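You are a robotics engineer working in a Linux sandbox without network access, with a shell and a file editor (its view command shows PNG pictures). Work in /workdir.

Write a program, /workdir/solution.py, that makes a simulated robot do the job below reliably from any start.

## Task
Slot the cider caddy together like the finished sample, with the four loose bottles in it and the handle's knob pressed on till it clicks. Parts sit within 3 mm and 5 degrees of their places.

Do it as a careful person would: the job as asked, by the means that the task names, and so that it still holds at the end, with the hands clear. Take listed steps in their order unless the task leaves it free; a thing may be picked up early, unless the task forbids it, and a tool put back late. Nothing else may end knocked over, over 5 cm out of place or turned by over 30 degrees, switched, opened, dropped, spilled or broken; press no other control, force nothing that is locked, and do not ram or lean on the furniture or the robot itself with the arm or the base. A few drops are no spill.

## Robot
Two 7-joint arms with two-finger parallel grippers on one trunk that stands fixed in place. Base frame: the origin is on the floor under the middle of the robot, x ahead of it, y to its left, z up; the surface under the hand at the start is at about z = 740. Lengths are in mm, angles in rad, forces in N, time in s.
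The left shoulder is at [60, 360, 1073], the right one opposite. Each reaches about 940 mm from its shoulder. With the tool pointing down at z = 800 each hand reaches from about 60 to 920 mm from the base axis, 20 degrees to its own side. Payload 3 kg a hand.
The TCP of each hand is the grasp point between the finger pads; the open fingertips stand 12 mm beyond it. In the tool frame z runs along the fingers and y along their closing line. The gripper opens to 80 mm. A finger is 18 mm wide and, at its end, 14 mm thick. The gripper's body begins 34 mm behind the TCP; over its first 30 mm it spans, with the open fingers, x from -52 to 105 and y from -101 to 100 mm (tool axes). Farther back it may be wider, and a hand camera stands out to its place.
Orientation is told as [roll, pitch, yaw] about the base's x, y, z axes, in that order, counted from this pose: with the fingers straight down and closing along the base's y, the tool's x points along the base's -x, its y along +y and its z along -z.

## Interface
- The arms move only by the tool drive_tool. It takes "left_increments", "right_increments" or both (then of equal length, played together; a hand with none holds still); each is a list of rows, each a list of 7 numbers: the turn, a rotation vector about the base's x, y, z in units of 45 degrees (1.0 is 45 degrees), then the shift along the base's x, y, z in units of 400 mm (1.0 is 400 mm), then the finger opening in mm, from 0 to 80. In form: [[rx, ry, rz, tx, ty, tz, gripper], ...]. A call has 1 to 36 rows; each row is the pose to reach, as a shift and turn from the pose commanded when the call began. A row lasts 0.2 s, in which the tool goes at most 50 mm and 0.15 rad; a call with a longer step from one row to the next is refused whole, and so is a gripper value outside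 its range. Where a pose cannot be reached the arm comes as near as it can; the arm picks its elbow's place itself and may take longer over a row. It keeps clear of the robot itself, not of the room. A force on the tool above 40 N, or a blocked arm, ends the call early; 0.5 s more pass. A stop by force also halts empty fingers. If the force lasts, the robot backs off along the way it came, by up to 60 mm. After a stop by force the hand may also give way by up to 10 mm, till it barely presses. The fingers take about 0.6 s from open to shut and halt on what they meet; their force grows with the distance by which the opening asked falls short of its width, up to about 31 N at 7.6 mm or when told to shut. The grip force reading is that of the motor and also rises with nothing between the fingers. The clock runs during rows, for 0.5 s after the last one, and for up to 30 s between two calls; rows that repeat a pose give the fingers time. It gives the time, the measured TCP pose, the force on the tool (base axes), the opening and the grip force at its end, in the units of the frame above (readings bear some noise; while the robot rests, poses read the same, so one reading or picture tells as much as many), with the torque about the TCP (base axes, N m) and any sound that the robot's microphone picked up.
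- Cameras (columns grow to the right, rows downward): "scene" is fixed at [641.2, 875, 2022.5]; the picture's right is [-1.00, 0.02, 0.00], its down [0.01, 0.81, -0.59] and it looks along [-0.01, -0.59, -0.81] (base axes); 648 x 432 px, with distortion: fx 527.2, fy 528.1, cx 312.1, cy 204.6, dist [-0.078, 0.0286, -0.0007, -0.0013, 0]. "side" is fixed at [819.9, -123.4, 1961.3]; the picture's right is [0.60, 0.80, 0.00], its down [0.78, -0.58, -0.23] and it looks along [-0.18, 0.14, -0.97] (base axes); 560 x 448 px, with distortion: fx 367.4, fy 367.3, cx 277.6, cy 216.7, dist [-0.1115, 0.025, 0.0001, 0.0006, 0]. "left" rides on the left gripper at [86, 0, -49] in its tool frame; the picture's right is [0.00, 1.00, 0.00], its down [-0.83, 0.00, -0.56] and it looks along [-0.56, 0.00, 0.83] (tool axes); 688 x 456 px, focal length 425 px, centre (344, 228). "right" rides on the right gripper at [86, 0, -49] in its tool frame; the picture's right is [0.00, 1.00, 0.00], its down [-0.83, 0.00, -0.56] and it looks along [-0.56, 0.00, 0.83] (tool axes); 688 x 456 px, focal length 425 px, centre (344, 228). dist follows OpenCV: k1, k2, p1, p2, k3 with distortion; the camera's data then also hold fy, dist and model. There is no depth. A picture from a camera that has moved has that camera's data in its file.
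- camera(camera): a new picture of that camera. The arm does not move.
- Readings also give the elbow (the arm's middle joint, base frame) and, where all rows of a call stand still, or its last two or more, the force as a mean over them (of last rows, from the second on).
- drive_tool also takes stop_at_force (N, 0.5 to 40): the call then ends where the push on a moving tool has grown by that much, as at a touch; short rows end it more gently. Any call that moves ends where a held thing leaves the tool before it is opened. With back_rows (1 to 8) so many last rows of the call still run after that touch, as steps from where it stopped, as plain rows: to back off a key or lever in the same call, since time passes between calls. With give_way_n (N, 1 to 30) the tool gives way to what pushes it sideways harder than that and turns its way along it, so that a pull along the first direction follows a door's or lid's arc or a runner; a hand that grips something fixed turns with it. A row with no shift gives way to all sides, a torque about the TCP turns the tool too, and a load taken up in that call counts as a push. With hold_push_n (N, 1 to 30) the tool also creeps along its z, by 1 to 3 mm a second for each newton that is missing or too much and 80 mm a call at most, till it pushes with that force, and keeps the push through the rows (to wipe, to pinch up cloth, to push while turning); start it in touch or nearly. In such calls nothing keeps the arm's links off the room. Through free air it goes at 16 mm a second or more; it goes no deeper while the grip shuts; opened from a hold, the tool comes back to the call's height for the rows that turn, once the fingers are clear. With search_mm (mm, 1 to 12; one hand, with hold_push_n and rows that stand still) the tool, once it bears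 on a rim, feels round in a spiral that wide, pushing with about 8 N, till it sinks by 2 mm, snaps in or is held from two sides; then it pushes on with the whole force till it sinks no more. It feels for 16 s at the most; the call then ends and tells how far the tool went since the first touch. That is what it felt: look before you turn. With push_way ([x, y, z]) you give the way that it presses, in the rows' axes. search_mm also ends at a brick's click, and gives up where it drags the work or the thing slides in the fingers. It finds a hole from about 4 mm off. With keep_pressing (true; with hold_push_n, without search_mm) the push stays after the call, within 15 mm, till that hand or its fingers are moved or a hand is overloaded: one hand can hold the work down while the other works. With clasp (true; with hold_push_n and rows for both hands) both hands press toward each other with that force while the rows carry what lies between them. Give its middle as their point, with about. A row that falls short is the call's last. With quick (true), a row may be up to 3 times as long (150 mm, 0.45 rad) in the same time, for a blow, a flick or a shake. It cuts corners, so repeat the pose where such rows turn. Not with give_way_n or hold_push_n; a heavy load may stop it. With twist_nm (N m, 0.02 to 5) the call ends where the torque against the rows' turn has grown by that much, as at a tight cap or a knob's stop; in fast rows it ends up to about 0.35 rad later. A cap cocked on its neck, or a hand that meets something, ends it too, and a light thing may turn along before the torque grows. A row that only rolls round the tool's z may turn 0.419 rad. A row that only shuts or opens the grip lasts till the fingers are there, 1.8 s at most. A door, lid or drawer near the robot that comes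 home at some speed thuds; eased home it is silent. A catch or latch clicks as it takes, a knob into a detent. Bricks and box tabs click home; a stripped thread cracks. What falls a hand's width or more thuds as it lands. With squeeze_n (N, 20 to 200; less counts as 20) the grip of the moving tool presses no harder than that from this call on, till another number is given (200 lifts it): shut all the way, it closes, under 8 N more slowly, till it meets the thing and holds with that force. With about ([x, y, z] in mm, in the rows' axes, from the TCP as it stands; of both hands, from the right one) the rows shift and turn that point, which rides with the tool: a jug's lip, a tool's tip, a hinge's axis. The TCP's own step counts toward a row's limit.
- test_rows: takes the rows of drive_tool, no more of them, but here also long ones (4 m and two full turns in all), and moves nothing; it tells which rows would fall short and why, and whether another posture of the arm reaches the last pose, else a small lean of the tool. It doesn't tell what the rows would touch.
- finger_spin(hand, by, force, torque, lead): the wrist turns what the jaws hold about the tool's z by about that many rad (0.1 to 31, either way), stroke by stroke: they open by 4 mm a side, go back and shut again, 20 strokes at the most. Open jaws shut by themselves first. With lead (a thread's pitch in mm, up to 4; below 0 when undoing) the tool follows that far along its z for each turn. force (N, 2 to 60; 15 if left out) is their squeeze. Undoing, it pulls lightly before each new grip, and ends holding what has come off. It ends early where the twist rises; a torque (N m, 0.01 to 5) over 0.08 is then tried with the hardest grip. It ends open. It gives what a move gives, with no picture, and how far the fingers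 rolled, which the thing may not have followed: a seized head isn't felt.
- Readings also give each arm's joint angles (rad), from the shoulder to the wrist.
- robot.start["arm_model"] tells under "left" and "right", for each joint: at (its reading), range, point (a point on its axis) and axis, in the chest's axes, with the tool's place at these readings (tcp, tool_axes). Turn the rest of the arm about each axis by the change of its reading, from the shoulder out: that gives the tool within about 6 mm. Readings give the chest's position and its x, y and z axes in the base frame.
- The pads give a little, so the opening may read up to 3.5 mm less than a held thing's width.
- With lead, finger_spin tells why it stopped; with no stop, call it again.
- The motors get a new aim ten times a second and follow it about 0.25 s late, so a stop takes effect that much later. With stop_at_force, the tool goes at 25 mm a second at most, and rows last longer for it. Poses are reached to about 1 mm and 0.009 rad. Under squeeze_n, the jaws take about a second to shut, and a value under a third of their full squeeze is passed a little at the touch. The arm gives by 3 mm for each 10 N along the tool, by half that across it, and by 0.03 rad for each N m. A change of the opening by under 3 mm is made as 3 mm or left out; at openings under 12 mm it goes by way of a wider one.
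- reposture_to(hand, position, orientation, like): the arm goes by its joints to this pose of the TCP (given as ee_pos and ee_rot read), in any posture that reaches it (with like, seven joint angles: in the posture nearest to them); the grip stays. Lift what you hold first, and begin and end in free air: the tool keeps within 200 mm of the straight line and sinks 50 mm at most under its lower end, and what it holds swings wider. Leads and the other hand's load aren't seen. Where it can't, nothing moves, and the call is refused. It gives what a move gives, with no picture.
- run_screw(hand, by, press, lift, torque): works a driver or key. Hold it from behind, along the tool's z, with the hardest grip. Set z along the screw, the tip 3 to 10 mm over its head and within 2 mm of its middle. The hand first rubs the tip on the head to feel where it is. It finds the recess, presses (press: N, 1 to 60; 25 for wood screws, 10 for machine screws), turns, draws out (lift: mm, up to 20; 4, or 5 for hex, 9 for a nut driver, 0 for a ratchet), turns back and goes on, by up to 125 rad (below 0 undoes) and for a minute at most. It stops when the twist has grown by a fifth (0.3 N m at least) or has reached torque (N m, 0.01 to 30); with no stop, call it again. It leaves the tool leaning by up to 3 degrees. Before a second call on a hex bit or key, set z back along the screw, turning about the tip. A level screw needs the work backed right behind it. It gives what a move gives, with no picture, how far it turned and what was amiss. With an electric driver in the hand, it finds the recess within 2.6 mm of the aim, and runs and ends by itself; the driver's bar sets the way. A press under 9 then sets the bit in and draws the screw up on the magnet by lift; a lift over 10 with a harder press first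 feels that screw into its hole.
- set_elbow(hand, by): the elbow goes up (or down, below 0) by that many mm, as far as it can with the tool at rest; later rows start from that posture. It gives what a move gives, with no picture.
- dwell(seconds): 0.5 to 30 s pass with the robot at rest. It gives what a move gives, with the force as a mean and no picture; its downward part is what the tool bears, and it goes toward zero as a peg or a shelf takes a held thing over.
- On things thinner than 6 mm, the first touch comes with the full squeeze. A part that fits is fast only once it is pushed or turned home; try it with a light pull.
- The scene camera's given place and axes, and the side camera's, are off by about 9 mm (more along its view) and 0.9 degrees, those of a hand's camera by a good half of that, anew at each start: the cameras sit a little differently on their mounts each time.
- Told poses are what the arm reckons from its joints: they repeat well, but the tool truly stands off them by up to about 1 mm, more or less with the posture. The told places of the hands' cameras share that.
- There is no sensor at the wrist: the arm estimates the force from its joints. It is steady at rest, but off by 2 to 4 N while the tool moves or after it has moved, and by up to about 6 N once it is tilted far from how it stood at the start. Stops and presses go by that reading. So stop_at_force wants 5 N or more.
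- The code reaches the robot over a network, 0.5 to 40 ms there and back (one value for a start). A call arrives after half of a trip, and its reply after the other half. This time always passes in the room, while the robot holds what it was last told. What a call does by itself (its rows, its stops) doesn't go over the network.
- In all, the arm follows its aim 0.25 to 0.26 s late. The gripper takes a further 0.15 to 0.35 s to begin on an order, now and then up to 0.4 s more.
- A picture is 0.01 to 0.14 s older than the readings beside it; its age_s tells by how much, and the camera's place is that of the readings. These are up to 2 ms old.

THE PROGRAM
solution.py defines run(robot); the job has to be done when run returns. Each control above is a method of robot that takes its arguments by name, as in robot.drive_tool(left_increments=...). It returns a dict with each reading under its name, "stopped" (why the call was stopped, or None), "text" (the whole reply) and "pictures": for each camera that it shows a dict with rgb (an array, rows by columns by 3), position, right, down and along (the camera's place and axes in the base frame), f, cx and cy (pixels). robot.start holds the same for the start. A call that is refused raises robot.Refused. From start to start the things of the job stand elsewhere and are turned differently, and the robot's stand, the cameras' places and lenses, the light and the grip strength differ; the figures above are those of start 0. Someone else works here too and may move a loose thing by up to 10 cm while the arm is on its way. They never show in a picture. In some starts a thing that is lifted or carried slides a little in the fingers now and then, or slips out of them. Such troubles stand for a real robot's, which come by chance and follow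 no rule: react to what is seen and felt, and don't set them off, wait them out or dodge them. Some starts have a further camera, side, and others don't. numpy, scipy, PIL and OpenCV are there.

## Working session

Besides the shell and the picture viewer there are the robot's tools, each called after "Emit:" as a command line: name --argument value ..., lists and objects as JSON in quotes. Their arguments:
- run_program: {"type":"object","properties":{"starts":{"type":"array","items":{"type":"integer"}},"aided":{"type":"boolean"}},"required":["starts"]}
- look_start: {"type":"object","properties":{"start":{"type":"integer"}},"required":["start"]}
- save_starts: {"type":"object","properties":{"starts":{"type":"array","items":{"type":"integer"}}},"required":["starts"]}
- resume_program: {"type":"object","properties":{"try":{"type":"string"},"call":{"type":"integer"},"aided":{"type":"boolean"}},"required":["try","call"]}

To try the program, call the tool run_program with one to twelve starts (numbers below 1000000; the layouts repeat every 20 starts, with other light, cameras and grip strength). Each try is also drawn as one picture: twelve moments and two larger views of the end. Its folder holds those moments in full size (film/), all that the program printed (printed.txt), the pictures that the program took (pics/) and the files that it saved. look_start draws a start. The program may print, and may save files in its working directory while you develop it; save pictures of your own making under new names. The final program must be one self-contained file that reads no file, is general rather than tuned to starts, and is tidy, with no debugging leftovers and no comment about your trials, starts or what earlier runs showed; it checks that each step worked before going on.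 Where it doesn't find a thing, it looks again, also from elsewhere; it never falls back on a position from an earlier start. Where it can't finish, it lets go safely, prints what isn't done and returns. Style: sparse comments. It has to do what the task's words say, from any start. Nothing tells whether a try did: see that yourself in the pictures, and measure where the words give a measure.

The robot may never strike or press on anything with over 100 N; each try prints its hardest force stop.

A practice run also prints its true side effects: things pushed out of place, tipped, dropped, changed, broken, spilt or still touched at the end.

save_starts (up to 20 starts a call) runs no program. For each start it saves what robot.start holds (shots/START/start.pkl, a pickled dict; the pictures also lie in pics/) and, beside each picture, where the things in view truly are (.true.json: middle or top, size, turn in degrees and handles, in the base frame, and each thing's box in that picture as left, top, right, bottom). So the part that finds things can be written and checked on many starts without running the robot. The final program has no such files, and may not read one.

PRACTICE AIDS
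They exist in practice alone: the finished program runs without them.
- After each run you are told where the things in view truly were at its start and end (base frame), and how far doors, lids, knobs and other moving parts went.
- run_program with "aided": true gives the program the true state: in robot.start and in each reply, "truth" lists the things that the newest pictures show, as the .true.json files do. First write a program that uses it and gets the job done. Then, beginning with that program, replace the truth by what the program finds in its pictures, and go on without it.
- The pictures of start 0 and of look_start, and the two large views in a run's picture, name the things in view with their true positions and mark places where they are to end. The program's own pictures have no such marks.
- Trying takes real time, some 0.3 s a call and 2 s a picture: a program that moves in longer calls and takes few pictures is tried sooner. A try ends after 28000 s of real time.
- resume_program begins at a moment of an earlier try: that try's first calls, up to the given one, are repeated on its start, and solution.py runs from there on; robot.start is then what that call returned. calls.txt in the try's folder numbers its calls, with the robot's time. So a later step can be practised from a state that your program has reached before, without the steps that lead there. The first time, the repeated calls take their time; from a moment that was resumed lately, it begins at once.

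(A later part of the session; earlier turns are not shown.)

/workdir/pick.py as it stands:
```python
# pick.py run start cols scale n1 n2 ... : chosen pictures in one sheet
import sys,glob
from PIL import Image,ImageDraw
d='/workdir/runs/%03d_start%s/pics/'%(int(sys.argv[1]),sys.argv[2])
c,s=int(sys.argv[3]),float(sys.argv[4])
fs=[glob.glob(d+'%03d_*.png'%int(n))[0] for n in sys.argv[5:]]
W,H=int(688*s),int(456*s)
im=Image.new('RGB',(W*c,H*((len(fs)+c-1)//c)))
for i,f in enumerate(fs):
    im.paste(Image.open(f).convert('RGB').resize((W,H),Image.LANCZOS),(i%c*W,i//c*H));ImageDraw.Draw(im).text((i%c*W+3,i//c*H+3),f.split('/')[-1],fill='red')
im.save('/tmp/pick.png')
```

View /tmp/pick.png

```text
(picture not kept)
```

```bash
cd /workdir && sed -n 1500,2300p solution.py
```

```text
def sheet(x, y, z, step=12):
    xs, ys = (np.linspace(-half, half, int(2 * half / step) + 1) for half in (x, y))
    return np.stack(np.meshgrid(xs, ys, [z]), -1).reshape(-1, 3)


def lane(side, pitch):
    """Points of the hand as it puts a peg in."""
    hand = apply(at(yaw=90 - 90 * side) @ hand_pose((PEG_X + 6, 0, 48), 180 * (pitch > 0), pitch, PAD), PALM.hull)
    hand = hand[hand[:, 2] < 120]
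    return hand[np.unique(np.round(hand / [24, 24, 10]), axis=0, return_index=True)[1]]


# The room that the work needs about the floor: for the ends, for the hand with a peg (either way up), for the hands above.
END_ROOM = sheet(135, 88, 0, 22)
LANES = [[lane(side, pitch) for pitch in (41, -59)] for side in (1, -1)]
HEAD_ROOM = np.r_[sheet(112, 112, 115, 40), sheet(100, 172, 125, 40), sheet(330, 100, 160, 40)]
BALLS = [Shape("ball", [Lathe(GREY, [(r * np.sin(a), -r * np.cos(a)) for a in np.linspace(0, np.pi, 9)])], 30) for r in Chain.BALLS + 15]
WORK = Shape("work", [block(GREY, (-150, 150), (-120, 120), (0, 200)), block(GREY, (-270, 270), (-100, 100), (0, 200))], 20)


class Planner(Bench):
    def __init__(self, robot):
        super().__init__(robot)
        self.seats, self.floor, self.site = make_seats(), None, None
        self.known_takes, self.misses, self.regrasps = {}, Counter(), Counter()

    def caddy(self):
        return [self.floor] + [seat.thing for seat in self.seats if seat.thing]

    def loose(self, shape):
        return [t for t in super().loose(shape) if all(t is not seat.thing for seat in self.seats)]

    def small(self):
        return [t for shape in SMALL for t in self.loose(shape)]

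    def open_seats(self):
        stage = min((seat.stage for seat in self.seats if not seat.thing), default=None)
        return [seat for seat in self.seats if seat.stage == stage and not seat.thing]

    def goal(self, seat):
        """Where a part has to go, given how the parts that take it stand; along the handle these sway, so there the floor counts."""
        nominal = T = self.floor.T @ seat.T
        anchors = [a for a in seat.anchors if a.thing]
        if len(anchors) == 1:
            T = anchors[0].thing.T @ inv(anchors[0].T) @ seat.T
        if len(anchors) == 2:
            joints = [np.r_[a.T[0, 3], seat.T[1, 3], seat.T[2, 3] + 40 * (seat.shape is RAIL)] for a in anchors]
            planned = apply(self.floor.T, joints)
            found = np.array([apply(a.thing.T @ inv(a.T), joint) for a, joint in zip(anchors, joints)])
            R = swing(planned[0] - planned[1], found[0] - found[1])
            T = pose(found.mean(0) + R @ (T[:3, 3] - planned.mean(0)), R @ T[:3, :3])
        return T @ at(z=apply(inv(T), nominal[:3, 3])[2]) if seat.shape in (HANDLE, KNOB) else T

    def way(self, seat):
        return seat.way @ (self.goal(seat) @ inv(seat.T))[:3, :3].T

    def stance(self, arm, poses, things, width):
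        """What it costs to have the hand at these poses, for nearness to the things and for awkward joints."""
        q, awkward = arm.chain.solve(poses)
        if not np.isfinite(awkward).all():
            return np.inf
        room = 14.0
        for T, joints in zip(poses, q):
            room = arm.room(T, things, width, NOTHING, joints, room)
            if room < 0.3:
                return np.inf
        return awkward.max() + 3.5 * ramp(room, 14, 2) ** 2 + 8 * ramp(room, 2.2, 0.3) + 5 * ramp(-arm.sign * poses[0][1, 3], 130, 350)

    def cheapest(self, arm, grasp, T, shape, judge, limit):
        """The twin of a part at T that suits a grasp best, and its cost."""
        options = [twin for twin in twins(shape) if (T @ twin @ grasp.T)[2, 2] < 0.17]
        best = limit, None
        if options:
            tools = [T @ twin @ grasp.T for twin in options]
            bias = np.array([abs(tool[2, 1]) * 6 + abs(arm.chain.twist(tool) - arm.chain.bearing(tool)) / 300 for tool in tools])
            bounds = arm.chain.solve(tools)[1] + bias
            for k in np.argsort(bounds):
                if bounds[k] < best[0]:
                    cost = judge(tools[k]) + bias[k]
                    if cost < best[0]:
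                        best = cost, options[k]
        return best

    @staticmethod
    def coming(tool):
        return [tool, backed(tool, 35), backed(tool, 75), shifted(tool, 40 * Z)]

    @staticmethod
    def going(tool, way):
        steps = [40 * Z] + [step * share for step in way for share in (0.5, 1)] + [step + 45 * Z for step in way[:1]]
        return [tool] + [shifted(tool, step) for step in steps]

    def taking(self, arm, grasp, thing, things):
        def judge(tool):
            if arm.room(tool, [thing], grasp.opening, NOTHING, limit=3) < 1.5:
                return np.inf
            return self.stance(arm, self.coming(tool), things, grasp.opening)

        key = arm, grasp, hash(b"".join(t.T.tobytes() for t in [thing] + things))
        if key not in self.known_takes:
            self.known_takes[key] = self.cheapest(arm, grasp, thing.T, thing.shape, judge, np.inf)
        return self.known_takes[key]

    @staticmethod
    def firm(shape, goal, things):
        """What a hand must keep clear of as it brings a part to the goal; the ends sway aside for the handle and its knob."""
        threading = shape in (HANDLE, KNOB) and goal[2, 3] > TABLE + 100
        return [t for t in things if not (threading and t.shape is END)]

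    def putting(self, arm, grasp, shape, goal, way, things, limit=np.inf):
        things = self.firm(shape, goal, things)
        return self.cheapest(arm, grasp, goal, shape, lambda tool: self.stance(arm, self.going(tool, way), things, grasp.release), limit)

    def surcharge(self, thing, arm, grasp):
        return grasp.cost + abs(thing.p[1] - 150 * arm.sign) / 600 + 1.2 * self.misses[thing, arm] + 3 * self.misses[thing, arm, grasp]

    def tightness(self, shape, goal, way, things):
        """What it costs that a part comes near other things on its way in."""
        path = [Thing(shape, shifted(goal, step * share)) for step in way for share in (0, 0.5, 1)]
        room = min((between(part, t, 10) for t in things if t not in self.caddy() for part in path), default=10)
        return 4 * ramp(room, 10, 3) + 6 * ramp(room, 3, 0.5) if room > 0.5 else np.inf

    def plan(self, thing, goal, way, ignored=(), in_hand=False, limit=9.0, arms=None, grasps=None):
        """The best way for one arm to take a thing and put it at the goal, coming in by the offsets in way."""
        things = [t for t in self.things if t is not thing and t not in ignored]
        best, tight = Plan(limit), self.tightness(thing.shape, goal, way, things)
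        for grasp, arm in itertools.product(sorted(grasps or GRASPS[thing.shape], key=lambda grasp: grasp.cost), arms or self.arms):
            cost = (grasp.cost if in_hand else self.surcharge(thing, arm, grasp)) + abs(goal[1, 3] - 150 * arm.sign) / 600 + tight
            if cost < best.cost:
                take_cost, taken = (0, at()) if in_hand else self.taking(arm, grasp, thing, things)
                if cost + take_cost < best.cost:
                    put_cost, put = self.putting(arm, grasp, thing.shape, goal, way, things, best.cost - cost - take_cost)
                    if put is not None:
                        best = Plan(cost + put_cost + take_cost, thing, arm, grasp, taken, put, goal, way)
        return best

    def takes(self, arm, thing, ignored=()):
        """Every way for an arm to take a thing as it lies, the best first."""
        things = [t for t in self.things if t is not thing and t not in ignored]
        options = [(grasp, *self.taking(arm, grasp, thing, things)) for grasp in all_grasps(thing.shape)]
        return sorted((Plan(cost + self.surcharge(thing, arm, grasp), thing, arm, grasp, taken)
                       for grasp, cost, taken in options if taken is not None), key=lambda plan: plan.cost)

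    def meeting(self, first, second, relative):
        """Where the giving hand waits for the taking one, which stands at relative to it; and the cost of that."""
        giver, taker, thing = first.arm, second.arm, first.thing
        hand = giver.body(at(), first.grasp.release, NOTHING)
        spare = min(between(a, b, 16) for by in (0, 30, -30) for a in hand
                    for b in taker.body(backed(relative, by) if by >= 0 else at(z=-by) @ relative, second.grasp.opening, NOTHING))
        if spare < 3:
            return np.inf, None
        turns = [hand_pose((0, 0, 0), yaw - 90 * giver.sign, lean) @ at(yaw=twist)
                 for yaw in (-60, -30, 0, 30, 60) for lean in (0, 25, 45, 65, 85) for twist in range(0, 360, 30)]
        turns = [T for T in turns if (T @ relative)[2, 2] < 0.1 and (T @ relative)[1, 2] * giver.sign > -0.2]
        if not turns:
            return np.inf, None

        def awkwardness(tools):
            return giver.chain.solve(tools)[1] + taker.chain.solve([T @ relative for T in tools])[1]

        easiest = np.argsort(awkwardness([shifted(T, (560, 0, 930)) for T in turns]))[:6]
        places = list(itertools.product((480, 560, 640), (-220, -110, 0, 110, 220), (860, 920, 980, 1050)))
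        tools = [shifted(turns[k], p) for k in easiest for p in places]
        costs = awkwardness(tools) + [(T[2, 3] - TABLE) / 150 + 2 * ramp(norm((T - self.floor.T)[:2, 3]), 220, 120) for T in tools]
        things = [t for t in self.things if t is not thing]
        for k in np.argsort(costs)[:np.isfinite(costs).sum()]:
            T, their = tools[k], tools[k] @ relative
            paths = {giver: [T, backed(T, 75)], taker: [their, backed(their, 75)]}
            if (giver.room(T, things, load=(thing.shape, inv(first.grasp.T))) > 25
                    and all(self.stance(arm, path, things, 80) < 4 for arm, path in paths.items())):
                return costs[k] + 3 * ramp(spare, 16, 3), T
        return np.inf, None

    def plan_handover(self, thing, goal, way, ignored=(), limit=26.0, arms=None):
        """The best way for one arm to take a thing as it lies and to pass it to the other, which puts it at the goal."""
        things = [t for t in self.things if t is not thing and t not in ignored]
        best = Plan(limit)
        for arm in () if self.tightness(thing.shape, goal, way, things) > 8 else arms or self.arms:
            firsts = self.takes(arm.other, thing, ignored)[:8]
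            puts = [(grasp, *self.putting(arm, grasp, thing.shape, goal, way, things)) for grasp in GRASPS[thing.shape] if firsts]
            seconds = [Plan(cost + grasp.cost, thing, arm, grasp, None, put, goal, way) for grasp, cost, put in puts if put is not None]
            pairs = sorted(itertools.product(firsts, seconds), key=lambda pair: pair[0].cost + pair[1].cost)
            for (first, second), twin in itertools.product(pairs[:60], twins(thing.shape)[::6 if thing.shape.round else 1]):
                if first.cost + second.cost + 3.5 < best.cost:
                    cost, meeting = self.meeting(first, second, inv(first.grasp.T) @ twin @ second.grasp.T)
                    if first.cost + second.cost + cost < best.cost:
                        best = Plan(first.cost + second.cost + cost, thing, arm, second.grasp, twin, second.put, goal, way)
                        best.giver, best.meeting = first, meeting
        return best

    def openings(self, thing, others, ground, rubbing):
        """Shifts along the table that are free for a part, those first after which a hand has most room to take it.

        With rubbing, the part may brush the stands on a short way.
        """
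        gaps, shifts, rubs = {t: between(thing, t, 6) for t in others}, [], []
        for yaw in range(0, 360, 15):
            rub = 0
            for length in range(12, 200, 12):
                moved = Thing(thing.shape, at(yaw=yaw) @ at(length) @ at(yaw=-yaw) @ thing.T)
                met = [t for t, before in gaps.items() if between(moved, t, 6) < before - 1.5]
                rub += len(met)
                if inset(self.outline, moved.middle) < 40 or rub > 3 * rubbing or any(t.shape not in STANDS for t in met):
                    break
                shifts += [moved.p - thing.p] * (length > 20)
                rubs += [rub] * (length > 20)
        options = [(tool, grasp.opening) for grasp in all_grasps(thing.shape) for twin in twins(thing.shape)
                   if (tool := thing.T @ twin @ grasp.T)[2, 2] < -0.5 and abs(tool[2, 1]) < 0.1 + 0.3 * (thing.shape in BOARDS)]
        if not (shifts and options):
            return []
        awkward = np.minimum(*(arm.chain.solve([tool for tool, _ in options])[1] for arm in self.arms))
        shifts = np.array(shifts)
        costs = [np.minimum(extra, 9) + 9 * ramp(ground.clearance(hand_points(*option) + shifts[:, None]).min(1), 25, 0)
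                 for option, extra in zip(options, awkward)]
        return shifts[np.argsort(np.sort(costs, 0)[:3].mean(0) + norm(shifts, axis=1) / 60 + rubs)]

    def plan_drag(self, thing, rubbing):
        """An arm, its pose with the shut fingertips on top of a part, and the shift by which they draw it into the open."""
        others = [t for t in self.things if t is not thing]
        ground, sky = Ground(others), thing.middle + 9000 * Z
        feet = (thing.middle + sheet(48, 48, 0, 8)) * [1, 1, 0] + TABLE * Z
        tops = sky + (feet - sky) * thing.shape.entry(apply(inv(thing.T), sky), apply(inv(thing.T), feet), 0)[:, None].clip(0, 1)
        heights = tops[:, 2].reshape(13, 13) - TABLE
        solid = (ndimage.minimum_filter(heights, 3) > 4 if thing.shape in BOARDS else heights > 0.85 * heights.max()).ravel()
        tops = sorted(tops[solid], key=lambda top: norm(top - thing.middle))
        hands = [hand_pose((0, 0, 0), yaw, lean) @ at(-9.5 * np.sign(lean), 0, -12) for yaw in range(0, 360, 30) for lean in (0, 25, 45)]
        presses = [(shifted(hand, top), norm(top - thing.middle) / 25 + 4 * (1 + hand[2, 2]))
                   for top in tops[::len(tops) // 7 + 1] for hand in hands]
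        options = sorted(((cost + awkward, arm, tool) for arm in self.arms if presses
                          for (tool, cost), awkward in zip(presses, arm.chain.solve([tool for tool, _ in presses])[1])
                          if np.isfinite(awkward) and arm.room(tool, others, 0, limit=4) > 3), key=lambda option: option[0])
        for by in self.openings(thing, others, ground, rubbing)[:40] if options else ():
            for _, arm, tool in options[:40]:
                path = [shifted(tool, by * share + z * Z) for share, z in ((1, 0), (0.5, 0), (0, 0), (0, 40), (1, 40))]
                if self.stance(arm, path, others, 0) < 12:
                    return arm, tool, by

    def arms_for(self, seat):
        """The handle and the knob each go in by the arm on their side, so that the other arm can back them up."""
        return {HANDLE: [self.left], KNOB: [self.right]}.get(seat.shape, self.arms)

    def plan_seat(self, seat, ignored=(), in_hand=False, leeway=0):
        """The best plan to fill a seat with one of the loose parts."""
< truncated lines 244-503 >
...n):
        if plan.giver:
            self.pick(plan.giver)
            self.hand_over(plan)
        else:
            self.take_hold(plan)
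            plan.arm.move(shifted(plan.arm.T, 40 * Z), speed=10)

    def hidden(self, thing):
        """Among the bottles too little shows of a divider to measure it."""
        return thing.shape in (LOWER, UPPER) and any(t.shape is BOTTLE for t in self.caddy())

    def watch(self, arm, views, extra=None):
        """Refits the caddy, trusting this arm's own camera for where it is."""
        members = self.caddy()
        level = at(*self.floor.p[:2], TABLE, heading(self.floor.T)) @ inv(self.floor.T)
        free = {t: PLAY[t.shape] for t in members if t.shape is not BOTTLE and not self.hidden(t)}
        slack = {v: spread(0.25, 0.04) if v.mount is arm.mount else spread(1.2, 0.2) for v in views}
        before = {t: level @ t.T for t in members}
        for reaches in (NEAR, FAR):
            restore_poses(before)
            group = members, self.floor.T, spread(5, 0.15, 0.6, 2)
            quality = fit({**free, **(extra or {})}, views, self.things, reaches, [group], slack=slack)
            if merit(quality, free) > 0.5:
                return quality
        restore_poses(before)
        if sum(quality[t][1] for t in free) > 150:
            raise Lost(self.floor)
        return dict.fromkeys(quality, (0.0, 0))

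    def watch_load(self, arm, views):
        """Refits what an arm holds. It is taken to have at most sunk in the fingers, unless a turn explains far more."""
        thing, pad, results = arm.held, arm.T @ at(z=PAD), []
        for good, penalty, sunk, swung, reaches in SLIPS:
            if results and max(result[0] for result in results) > good * (0.55 if thing.shape is BOTTLE else 1):
                continue
            thing.T = shifted(pad @ spin(Y, swung) @ at(z=-PAD) @ arm.first_hold, -sunk * Z)
            group = ([thing], pad, TURNING) if penalty > 0.1 else ([thing], pose(pad[:3, 3]), SINKING)
            quality = fit({thing: FIXED}, views, self.things, reaches, [group])
            share, count = quality[thing]
            results.append((share - penalty * (1 + 60 / (count + 1)), penalty, quality, inv(arm.T) @ thing.T))
        _, penalty, quality, hold = max(results, key=lambda result: result[0])
        thing.T = arm.T @ arm.hold
        if not any(may_be_there(result[2], thing, 0.45) for result in results):
            raise Trouble(f"the {thing.name} does not show in the hand")
        arm.hold, arm.first_hold, thing.T = hold, hold if penalty else arm.first_hold, arm.T @ hold

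    def let_go(self, arm):
        arm.release()
        arm.move(shifted(arm.T, 40 * Z), speed=8)

    def send_watcher(self, arm, goal, tools):
        """Brings the other hand's camera to where it sees the held part and its goal, clear of these poses of the hand."""
        focus = [arm.held, Thing(arm.held.shape, goal)]
        with suppress(NoWay):
            self.approach(arm.other, focus, 190 + 0.8 * arm.held.shape.radius, facing=arm.T[:3, 1],
                          keep_off=list(zip(tools, arm.chain.solve(tools)[0])))

    def mind_hold(self, arm, goal):
        """Makes sure that the hand has room at the goal, as the thing now lies in it."""
        tool = goal @ inv(arm.hold)
        q, awkward = arm.chain.solve([tool])
        things = self.firm(arm.held.shape, goal, arm.obstacles())
        if np.isinf(awkward[0]) or arm.room(tool, things, arm.grasp.release, NOTHING, q[0]) < -1:
            raise Trouble(f"the {arm.held.name} has shifted in the fingers")

    def set_down(self, arm, goal):
        """Stands what the arm holds on the table."""
        thing = arm.held
        arm.travel(shifted(goal @ inv(arm.hold), 25 * Z))
        self.send_watcher(arm, goal, self.going(goal @ inv(arm.hold), UP))
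        low = arm.T
        with suppress(Trouble):
            self.watch_load(arm, [arm.snap(), arm.other.snap()])
            self.mind_hold(arm, goal)
            low = shifted(goal @ inv(arm.hold), 8 * Z)
        arm.settle(low)
        arm.feel(Z * (TABLE - 8 - thing.lowest), 6, 1.5)
        self.let_go(arm)
        thing.T = shifted(goal, (thing.p - goal[:3, 3]) * [1, 1, 0])
        self.spot_check(thing, [arm.snap(), arm.other.snap()])

    def carry(self, thing, spots, both_hands=False):
        """Takes a thing to the first of these spots that it can be brought to; returns whether there was one."""
        for spot in itertools.islice(spots, 3 if both_hands else None) if any(self.takes(arm, thing) for arm in self.arms) else ():
            if both_hands:
                plan = self.plan_handover(thing, spot, UP)
            else:
                plan = self.plan(thing, spot, UP, limit=15, grasps=all_grasps(thing.shape))
            if plan.arm:
                self.pick(plan)
                self.set_down(plan.arm, spot @ plan.put)
                self.misses = Counter({key: count for key, count in self.misses.items() if key[0] is not thing})
                return True
        return False

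    def shift(self, thing, keep_clear=()):
        """Moves a thing out of the way of the work."""
        return any(self.carry(thing, self.spots(thing, lie, [Thing(WORK, self.site), *keep_clear])) for lie in lies(thing.shape))

    def regrasp(self, thing, onwards, both_hands=False):
        """Leaves a thing where and how the hand of one of some plans can better take it."""
        others = [t for t in self.things if t is not thing]
        for lie, onward in ladder(thing.shape, onwards) if self.regrasps[thing] < 4 else ():
            limit = max(8.5 - onward.cost, 3.5) + 2 * self.regrasps[thing]
            spots = (spot for spot in self.spots(thing, lie, [], onward, both_hands)
                     if self.taking(onward.arm, onward.grasp, Thing(thing.shape, spot), others)[0] < limit)
            if self.carry(thing, spots, both_hands):
                self.regrasps[thing] += 1
                return True
        return False

    def drag(self, thing, rubbing=False):
        """Presses on a part that lies too tight for any grasp and draws it into the open."""
        plan = self.drags[thing] < 5 and self.plan_drag(thing, rubbing)
        if not plan:
            return False
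        arm, tool, by = plan
        self.drags[thing] += 1
        self.park(arm.other)
        arm.travel(shifted(tool, 40 * Z), 0)
        arm.settle(shifted(tool, 8 * Z))
        if arm.feel(-11 * Z, 6, 1.5):
            arm.drive([shifted(arm.T, -2.5 * Z)] * 2)
            arm.feel(by, 16)
        thing.T = shifted(thing.T, (arm.T - tool)[:3, 3] * [1, 1, 0])
        arm.feel(40 * Z, 30, 5)
        self.missing.append(thing)
        return True

    def clear(self, parts, but=None):
        """Moves one of the small things that stand among these parts; returns whether it did."""
        things = [t for t in self.small() if t is not but and any(between(part, t, 12) < 12 for part in parts)]
        return any(self.shift(t, parts) for t in things)

    def slide(self, stand, goal):
        """Draws the holder or the rest along the table, or a rack by the end that stands in it."""
        load, by = [stand] + self.riders(stand), goal[:3, 3] - stand.p
        if self.clear([Thing(t.shape, shifted(t.T, by)) for t in load]):
            return False
        grip = load[-1] if stand.shape is RACK else stand
        plan = self.plan(grip, shifted(grip.T, by), [], load, limit=14)
        if plan.arm:
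            self.take_hold(plan)
            start, plan.arm.held = plan.arm.T[:3, 3], None
            plan.arm.feel(by * [1, 1, 0], 12, 2)
            self.slide_by(stand, plan.arm.T[:3, 3] - start)
            self.let_go(plan.arm)
            view = self.glance(plan.arm, load, 300)
            for thing in load:
                self.spot_check(thing, [view])
        return True

    def look_round(self, focus, distance, count):
        """Pictures of some things from several sides, by both hands where they reach."""
        views, y = [], focus[0].middle[1]
        near, far = sorted(self.arms, key=lambda arm: -arm.sign * y)
        for arm in [near] * (count // 2) + [far if abs(y) < 200 and count > 2 else near] * (count // 2):
            self.park(arm.other)
            with suppress(NoWay):
                views.append(self.glance(arm, focus, distance, unlike=views))
        return views

    def look_about(self, point):
        """Pictures of the table round a point, from high enough to clear whatever lies there."""
        space = Thing(SPACE, at(*point[:2], TABLE))
        self.park(*self.arms)
        self.things.append(space)
        try:
            return self.look_round([space], 360, 4)
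        finally:
            self.things.remove(space)

    def rate(self, thing, views, reaches):
        """Fits a thing that may lie anyhow; returns how well it shows."""
        others, slack = [t for t in self.things if t is not thing], dict.fromkeys(views, spread(0.7, 0.1))
        share = merit(fit({thing: spread(6, 10)}, views, others, reaches, slack=slack), [thing])
        thing.T = levelled(thing.shape, thing.T)
        resting = Thing(thing.shape, settled(thing.shape, thing.T))
        if resting.T is not None:
            group = [resting], pose(resting.middle), spread(15, 0.01, 0.01, 8)
            quality = fit({resting: FIXED}, views, others, (4, 2), [group], slack=slack)
            if merit(quality, [resting]) > share - 0.06:
                share, thing.T = merit(quality, [resting]), resting.T
        return share

    def hunt(self, thing, views, area):
        """Puts a thing where the views speak most for it; returns how well it shows there."""
        clues = Clues(sorted(set(thing.shape.colours)), views, self.things, self.outline, area)
        hunches = [thing.T] + [self.goal(seat) for seat in self.open_seats() if seat.shape is thing.shape]
        hunches += [fallen for T in hunches if thing.shape in BOARDS for fallen in toppled(thing.shape, T)]
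        poses, best = clues.likely_poses(thing.shape, hunches), (-np.inf, 0.0, thing.T)
        for reaches in (MEDIUM, FAR):
            for score, T in poses if best[1] < enough(thing) + 0.25 else ():
                guess = Thing(thing.shape, T)
                share = self.rate(guess, views, reaches)
                clearance = min(guess.lowest - TABLE, *(between(guess, t, 20) for t in self.things))
                best = max(best, (share + 0.5 * score - ramp(abs(clearance), 2.5, 15), share, guess.T), key=lambda entry: entry[0])
        _, share, thing.T = best
        return share

    def find_again(self, thing):
        """Finds a thing that was moved or has fallen; returns the pictures taken for it.

        One that is not wanted yet may lie under another part, and is sought again when its turn comes.
        """
        if thing in self.things:
            self.things.remove(thing)
        last, views = thing.T, self.look_about(thing.middle)
        area = [(c - 260, c + 260) for c in thing.middle[:2]]
        for stops in (STOPS, MORE_STOPS, []):
            for _ in range(2):
                thing.T = last
                if self.hunt(thing, views, area) < 0.25:
                    break
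                self.things.append(thing)
                views += self.look_round([thing], 170 + thing.shape.radius, 2)
                share = self.rate(thing, views, NEAR)
                if share > enough(thing) + 0.14:
                    return views
                self.things.remove(thing)
            views, area = views + self.tour(stops), ROOM
        thing.T = last
        self.things.append(thing)
        if thing is self.floor or any(seat.shape is thing.shape for seat in self.open_seats()):
            raise Stuck(f"the {thing.name} cannot be found")
        return views

    def find_caddy(self):
        """Finds the floor again with all that stands on it."""
        members, centre = self.caddy(), self.floor.middle
        templates = [Template([(t.shape, inv(self.floor.T) @ t.T) for t in members], 360, 20)]
        views = self.look_about(centre)
        share, found = self.best_match(templates, views, [(c - 190, c + 190) for c in centre[:2]], 5, members)
        if share < 0.4:
            raise Stuck("the caddy cannot be found")
        for member, match in zip(members, found):
            member.T = match.T
        return views

    def review(self, point, views):
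        """Measures again what stands round a point; returns what no longer shows."""
        members = [t for t in self.caddy() if len(self.caddy()) > 1]
        near = [t for t in self.things if t not in self.sample and norm((t.middle - point)[:2]) < 130 + t.shape.radius]
        quality = {}
        if set(near) & set(members):
            quality = self.watch(self.right, views, {t: 2 * PLAY[t.shape] for t in members if not self.hidden(t)})
        for thing in near:
            if thing not in members:
                before = thing.T
                quality.update(fit({thing: FIXED}, views, self.things, NEAR, [([thing], pose(thing.middle), ON_TABLE)]))
                thing.T = thing.T if shows(quality, thing) and gap(before, thing.T)[0] > 2 else before
        return [t for t in quality if not may_be_there(quality, t)]


SPACE = Shape("space", [block(GREY, (-130, 130), (-130, 130), (0, 170))], 20)


# ---------------------------------------------------------------- the job

class Stuck(Exception):
    """The job cannot go on."""


ASIDE = [(0, 0), (0, 0), (0.8, 0), (-0.8, 0), (0, 1), (0, -1), (1.6, 0), (-1.6, 0)]


def clicked(reply):
    return any(sound in str(reply.get("heard")) for sound in ("snap", "click"))


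class Job(Handler):
    def __init__(self, robot):
        super().__init__(robot)
        self.to_slide, self.laid, self.inspected, self.clicked = {}, False, 0, False

    def error(self, seat):
        """How far a part is from its place in the caddy: mm and degrees."""
        place = self.floor.T @ seat.T
        T = nearest_twin(seat.shape, seat.thing.T, place)
        return norm(apply(T, seat.shape.middle) - apply(place, seat.shape.middle)), gap(T, place)[1]

    def inward(self, seat):
        return -unit(self.way(seat)[-1] * [1, 1, seat.shape is not END])

    def short(self, seat, thing, step=0 * Z):
        """How far a part still has to go in to get to this offset from its place."""
        return (self.goal(seat)[:3, 3] + step - thing.p) @ self.inward(seat)

    def sits(self, seat):
        shift, degrees = self.error(seat)
        if seat.shape is END and any(s.thing for s in self.seats if s.shape is PEG):
            return True
        if seat.shape is KNOB and not (self.clicked and abs(self.short(seat, seat.thing)) < 1.7):
            return False
        return shift < (2.0 if seat.shape is BOTTLE else 2.7) and degrees < 4

    def adopt(self, thing):
        """Counts a thing as part of the caddy if it is in an open seat, or well on its way in; returns whether it did."""
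```

```bash
cd /workdir && cat > solution.py <<'EOF'
def run(robot):
    s = robot.start
    print(s.get("text"))
    robot.camera(camera="scene")
    try:
        robot.camera(camera="side")
    except Exception as e:
        print(e)
EOF
```

```text
(no output)
```

Emit:
resume_program --try "runs/031_start110" --call 403

```text
start 110: the program ran to its end; ended at 681 s after 2 calls; force stops 0; side effects: none; picture: runs/032_start110/film.png
truly, at the start (base frame, mm): caddy floor middle [659.0, -69.0, 754.0], turned 58.0 degrees; caddy divider middle [791.0, 130.0, 778.0], turned 17.0 degrees; caddy divider middle [707.0, -315.0, 778.0], turned 0.0 degrees; caddy end middle [758.0, 235.0, 849.0], turned 17.0 degrees; locking peg middle [501.0, 20.0, 766.0], turned 108.0 degrees; caddy rail middle [774.0, 182.0, 773.0], turned 17.0 degrees; caddy end middle [706.0, -425.0, 849.0], turned 0.0 degrees; locking peg middle [562.0, -415.0, 766.0], turned 110.0 degrees; caddy rail middle [707.0, -370.0, 773.0], turned 0.0 degrees; pear cider bottle middle [759.0, 360.0, 806.0], turned 39.0 degrees; pear cider bottle middle [530.0, 371.0, 806.0], turned 173.0 degrees; pear cider bottle middle [703.0, -497.0, 806.0], turned 170.0 degrees; pear cider bottle middle [574.0, -484.0, 806.0], turned -167.0 degrees; caddy handle middle [535.0, 227.0, 764.0], turned 20.0 degrees; handle knob middle [489.0, -506.0, 751.0], turned 35.0 degrees; key holder middle [500.0, -290.0, 755.0], turned -90.0 degrees
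truly, at the end (base frame, mm): caddy floor middle [578.0, -35.0, 754.0], turned 77.0 degrees; caddy divider middle [579.0, -35.0, 798.0], turned -103.0 degrees; caddy divider middle [579.0, -35.0, 798.0], turned -13.0 degrees; caddy end middle [596.0, 36.0, 841.0], turned -12.0 degrees; locking peg middle [599.0, 52.0, 770.0], turned 168.0 degrees; caddy rail middle [774.0, 182.0, 773.0], turned 17.0 degrees; caddy end middle [561.0, -110.0, 841.0], turned -9.0 degrees; locking peg middle [476.0, -420.0, 750.0], turned 115.0 degrees; caddy rail middle [707.0, -370.0, 773.0], turned 0.0 degrees; pear cider bottle middle [577.0, 496.0, 806.0], turned 54.0 degrees; pear cider bottle middle [530.0, 371.0, 806.0], turned 173.0 degrees; pear cider bottle middle [703.0, -497.0, 806.0], turned 170.0 degrees; pear cider bottle middle [574.0, -484.0, 806.0], turned -167.0 degrees; caddy handle middle [535.0, 227.0, 764.0], turned 20.0 degrees; handle knob middle [489.0, -506.0, 751.0], turned 35.0 degrees; key holder middle [500.0, -290.0, 755.0], turned -90.0 degrees
time_s: 681.1
left_ee_pos: [289.9, 610.4, 1130.3]
left_ee_rot: [0.009, -0.005, -0.002]
left_force: [0.8, 1.7, 0.5]
left_ft_torque: [-0.29, 0.05, -0.17]
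left_width: 80.0
left_gripper_force: 0.0
left_joint angles: [-0.436, -0.744, -0.316, 2.559, -0.223, 1.299, -0.616]
left_elbow: [-93.1, 316.9, 1359.0]
right_ee_pos: [415.2, -448.9, 999.4]
right_ee_rot: [0.002, 0.79, -2.653]
right_force: [-1.8, 0.5, 0.1]
right_ft_torque: [-0.06, -0.06, -0.09]
right_width: 38.2
right_gripper_force: 0.1
right_joint angles: [1.552, 1.332, -2.051, 2.96, 1.801, 1.7, 1.216]
right_elbow: [138.9, -62.9, 1184.8]
right joints allow a turn about the tool's z of: [0.873, -4.887]
chest position: [0.1, 0.0, 1072.9]
chest axes: [[1.0, 0.0, 0.0], [0.0, 1.0, 0.0], [0.0, 0.0, 1.0]]
hardest press of base, trunk or arm so far: 42 N
stops so far: 1
```

```bash
cd /workdir && cp final_030.py solution.py; ls runs | tail -2; ls runs/032_start110/pics | tail -5
```

```text
031_start111
032_start110
448_scene.json
448_scene.png
449_side.json
449_side.png
```

```bash
cd /workdir && python3 pick.py 32 110 2 1.3 448 449
```

```text
(no output)
```

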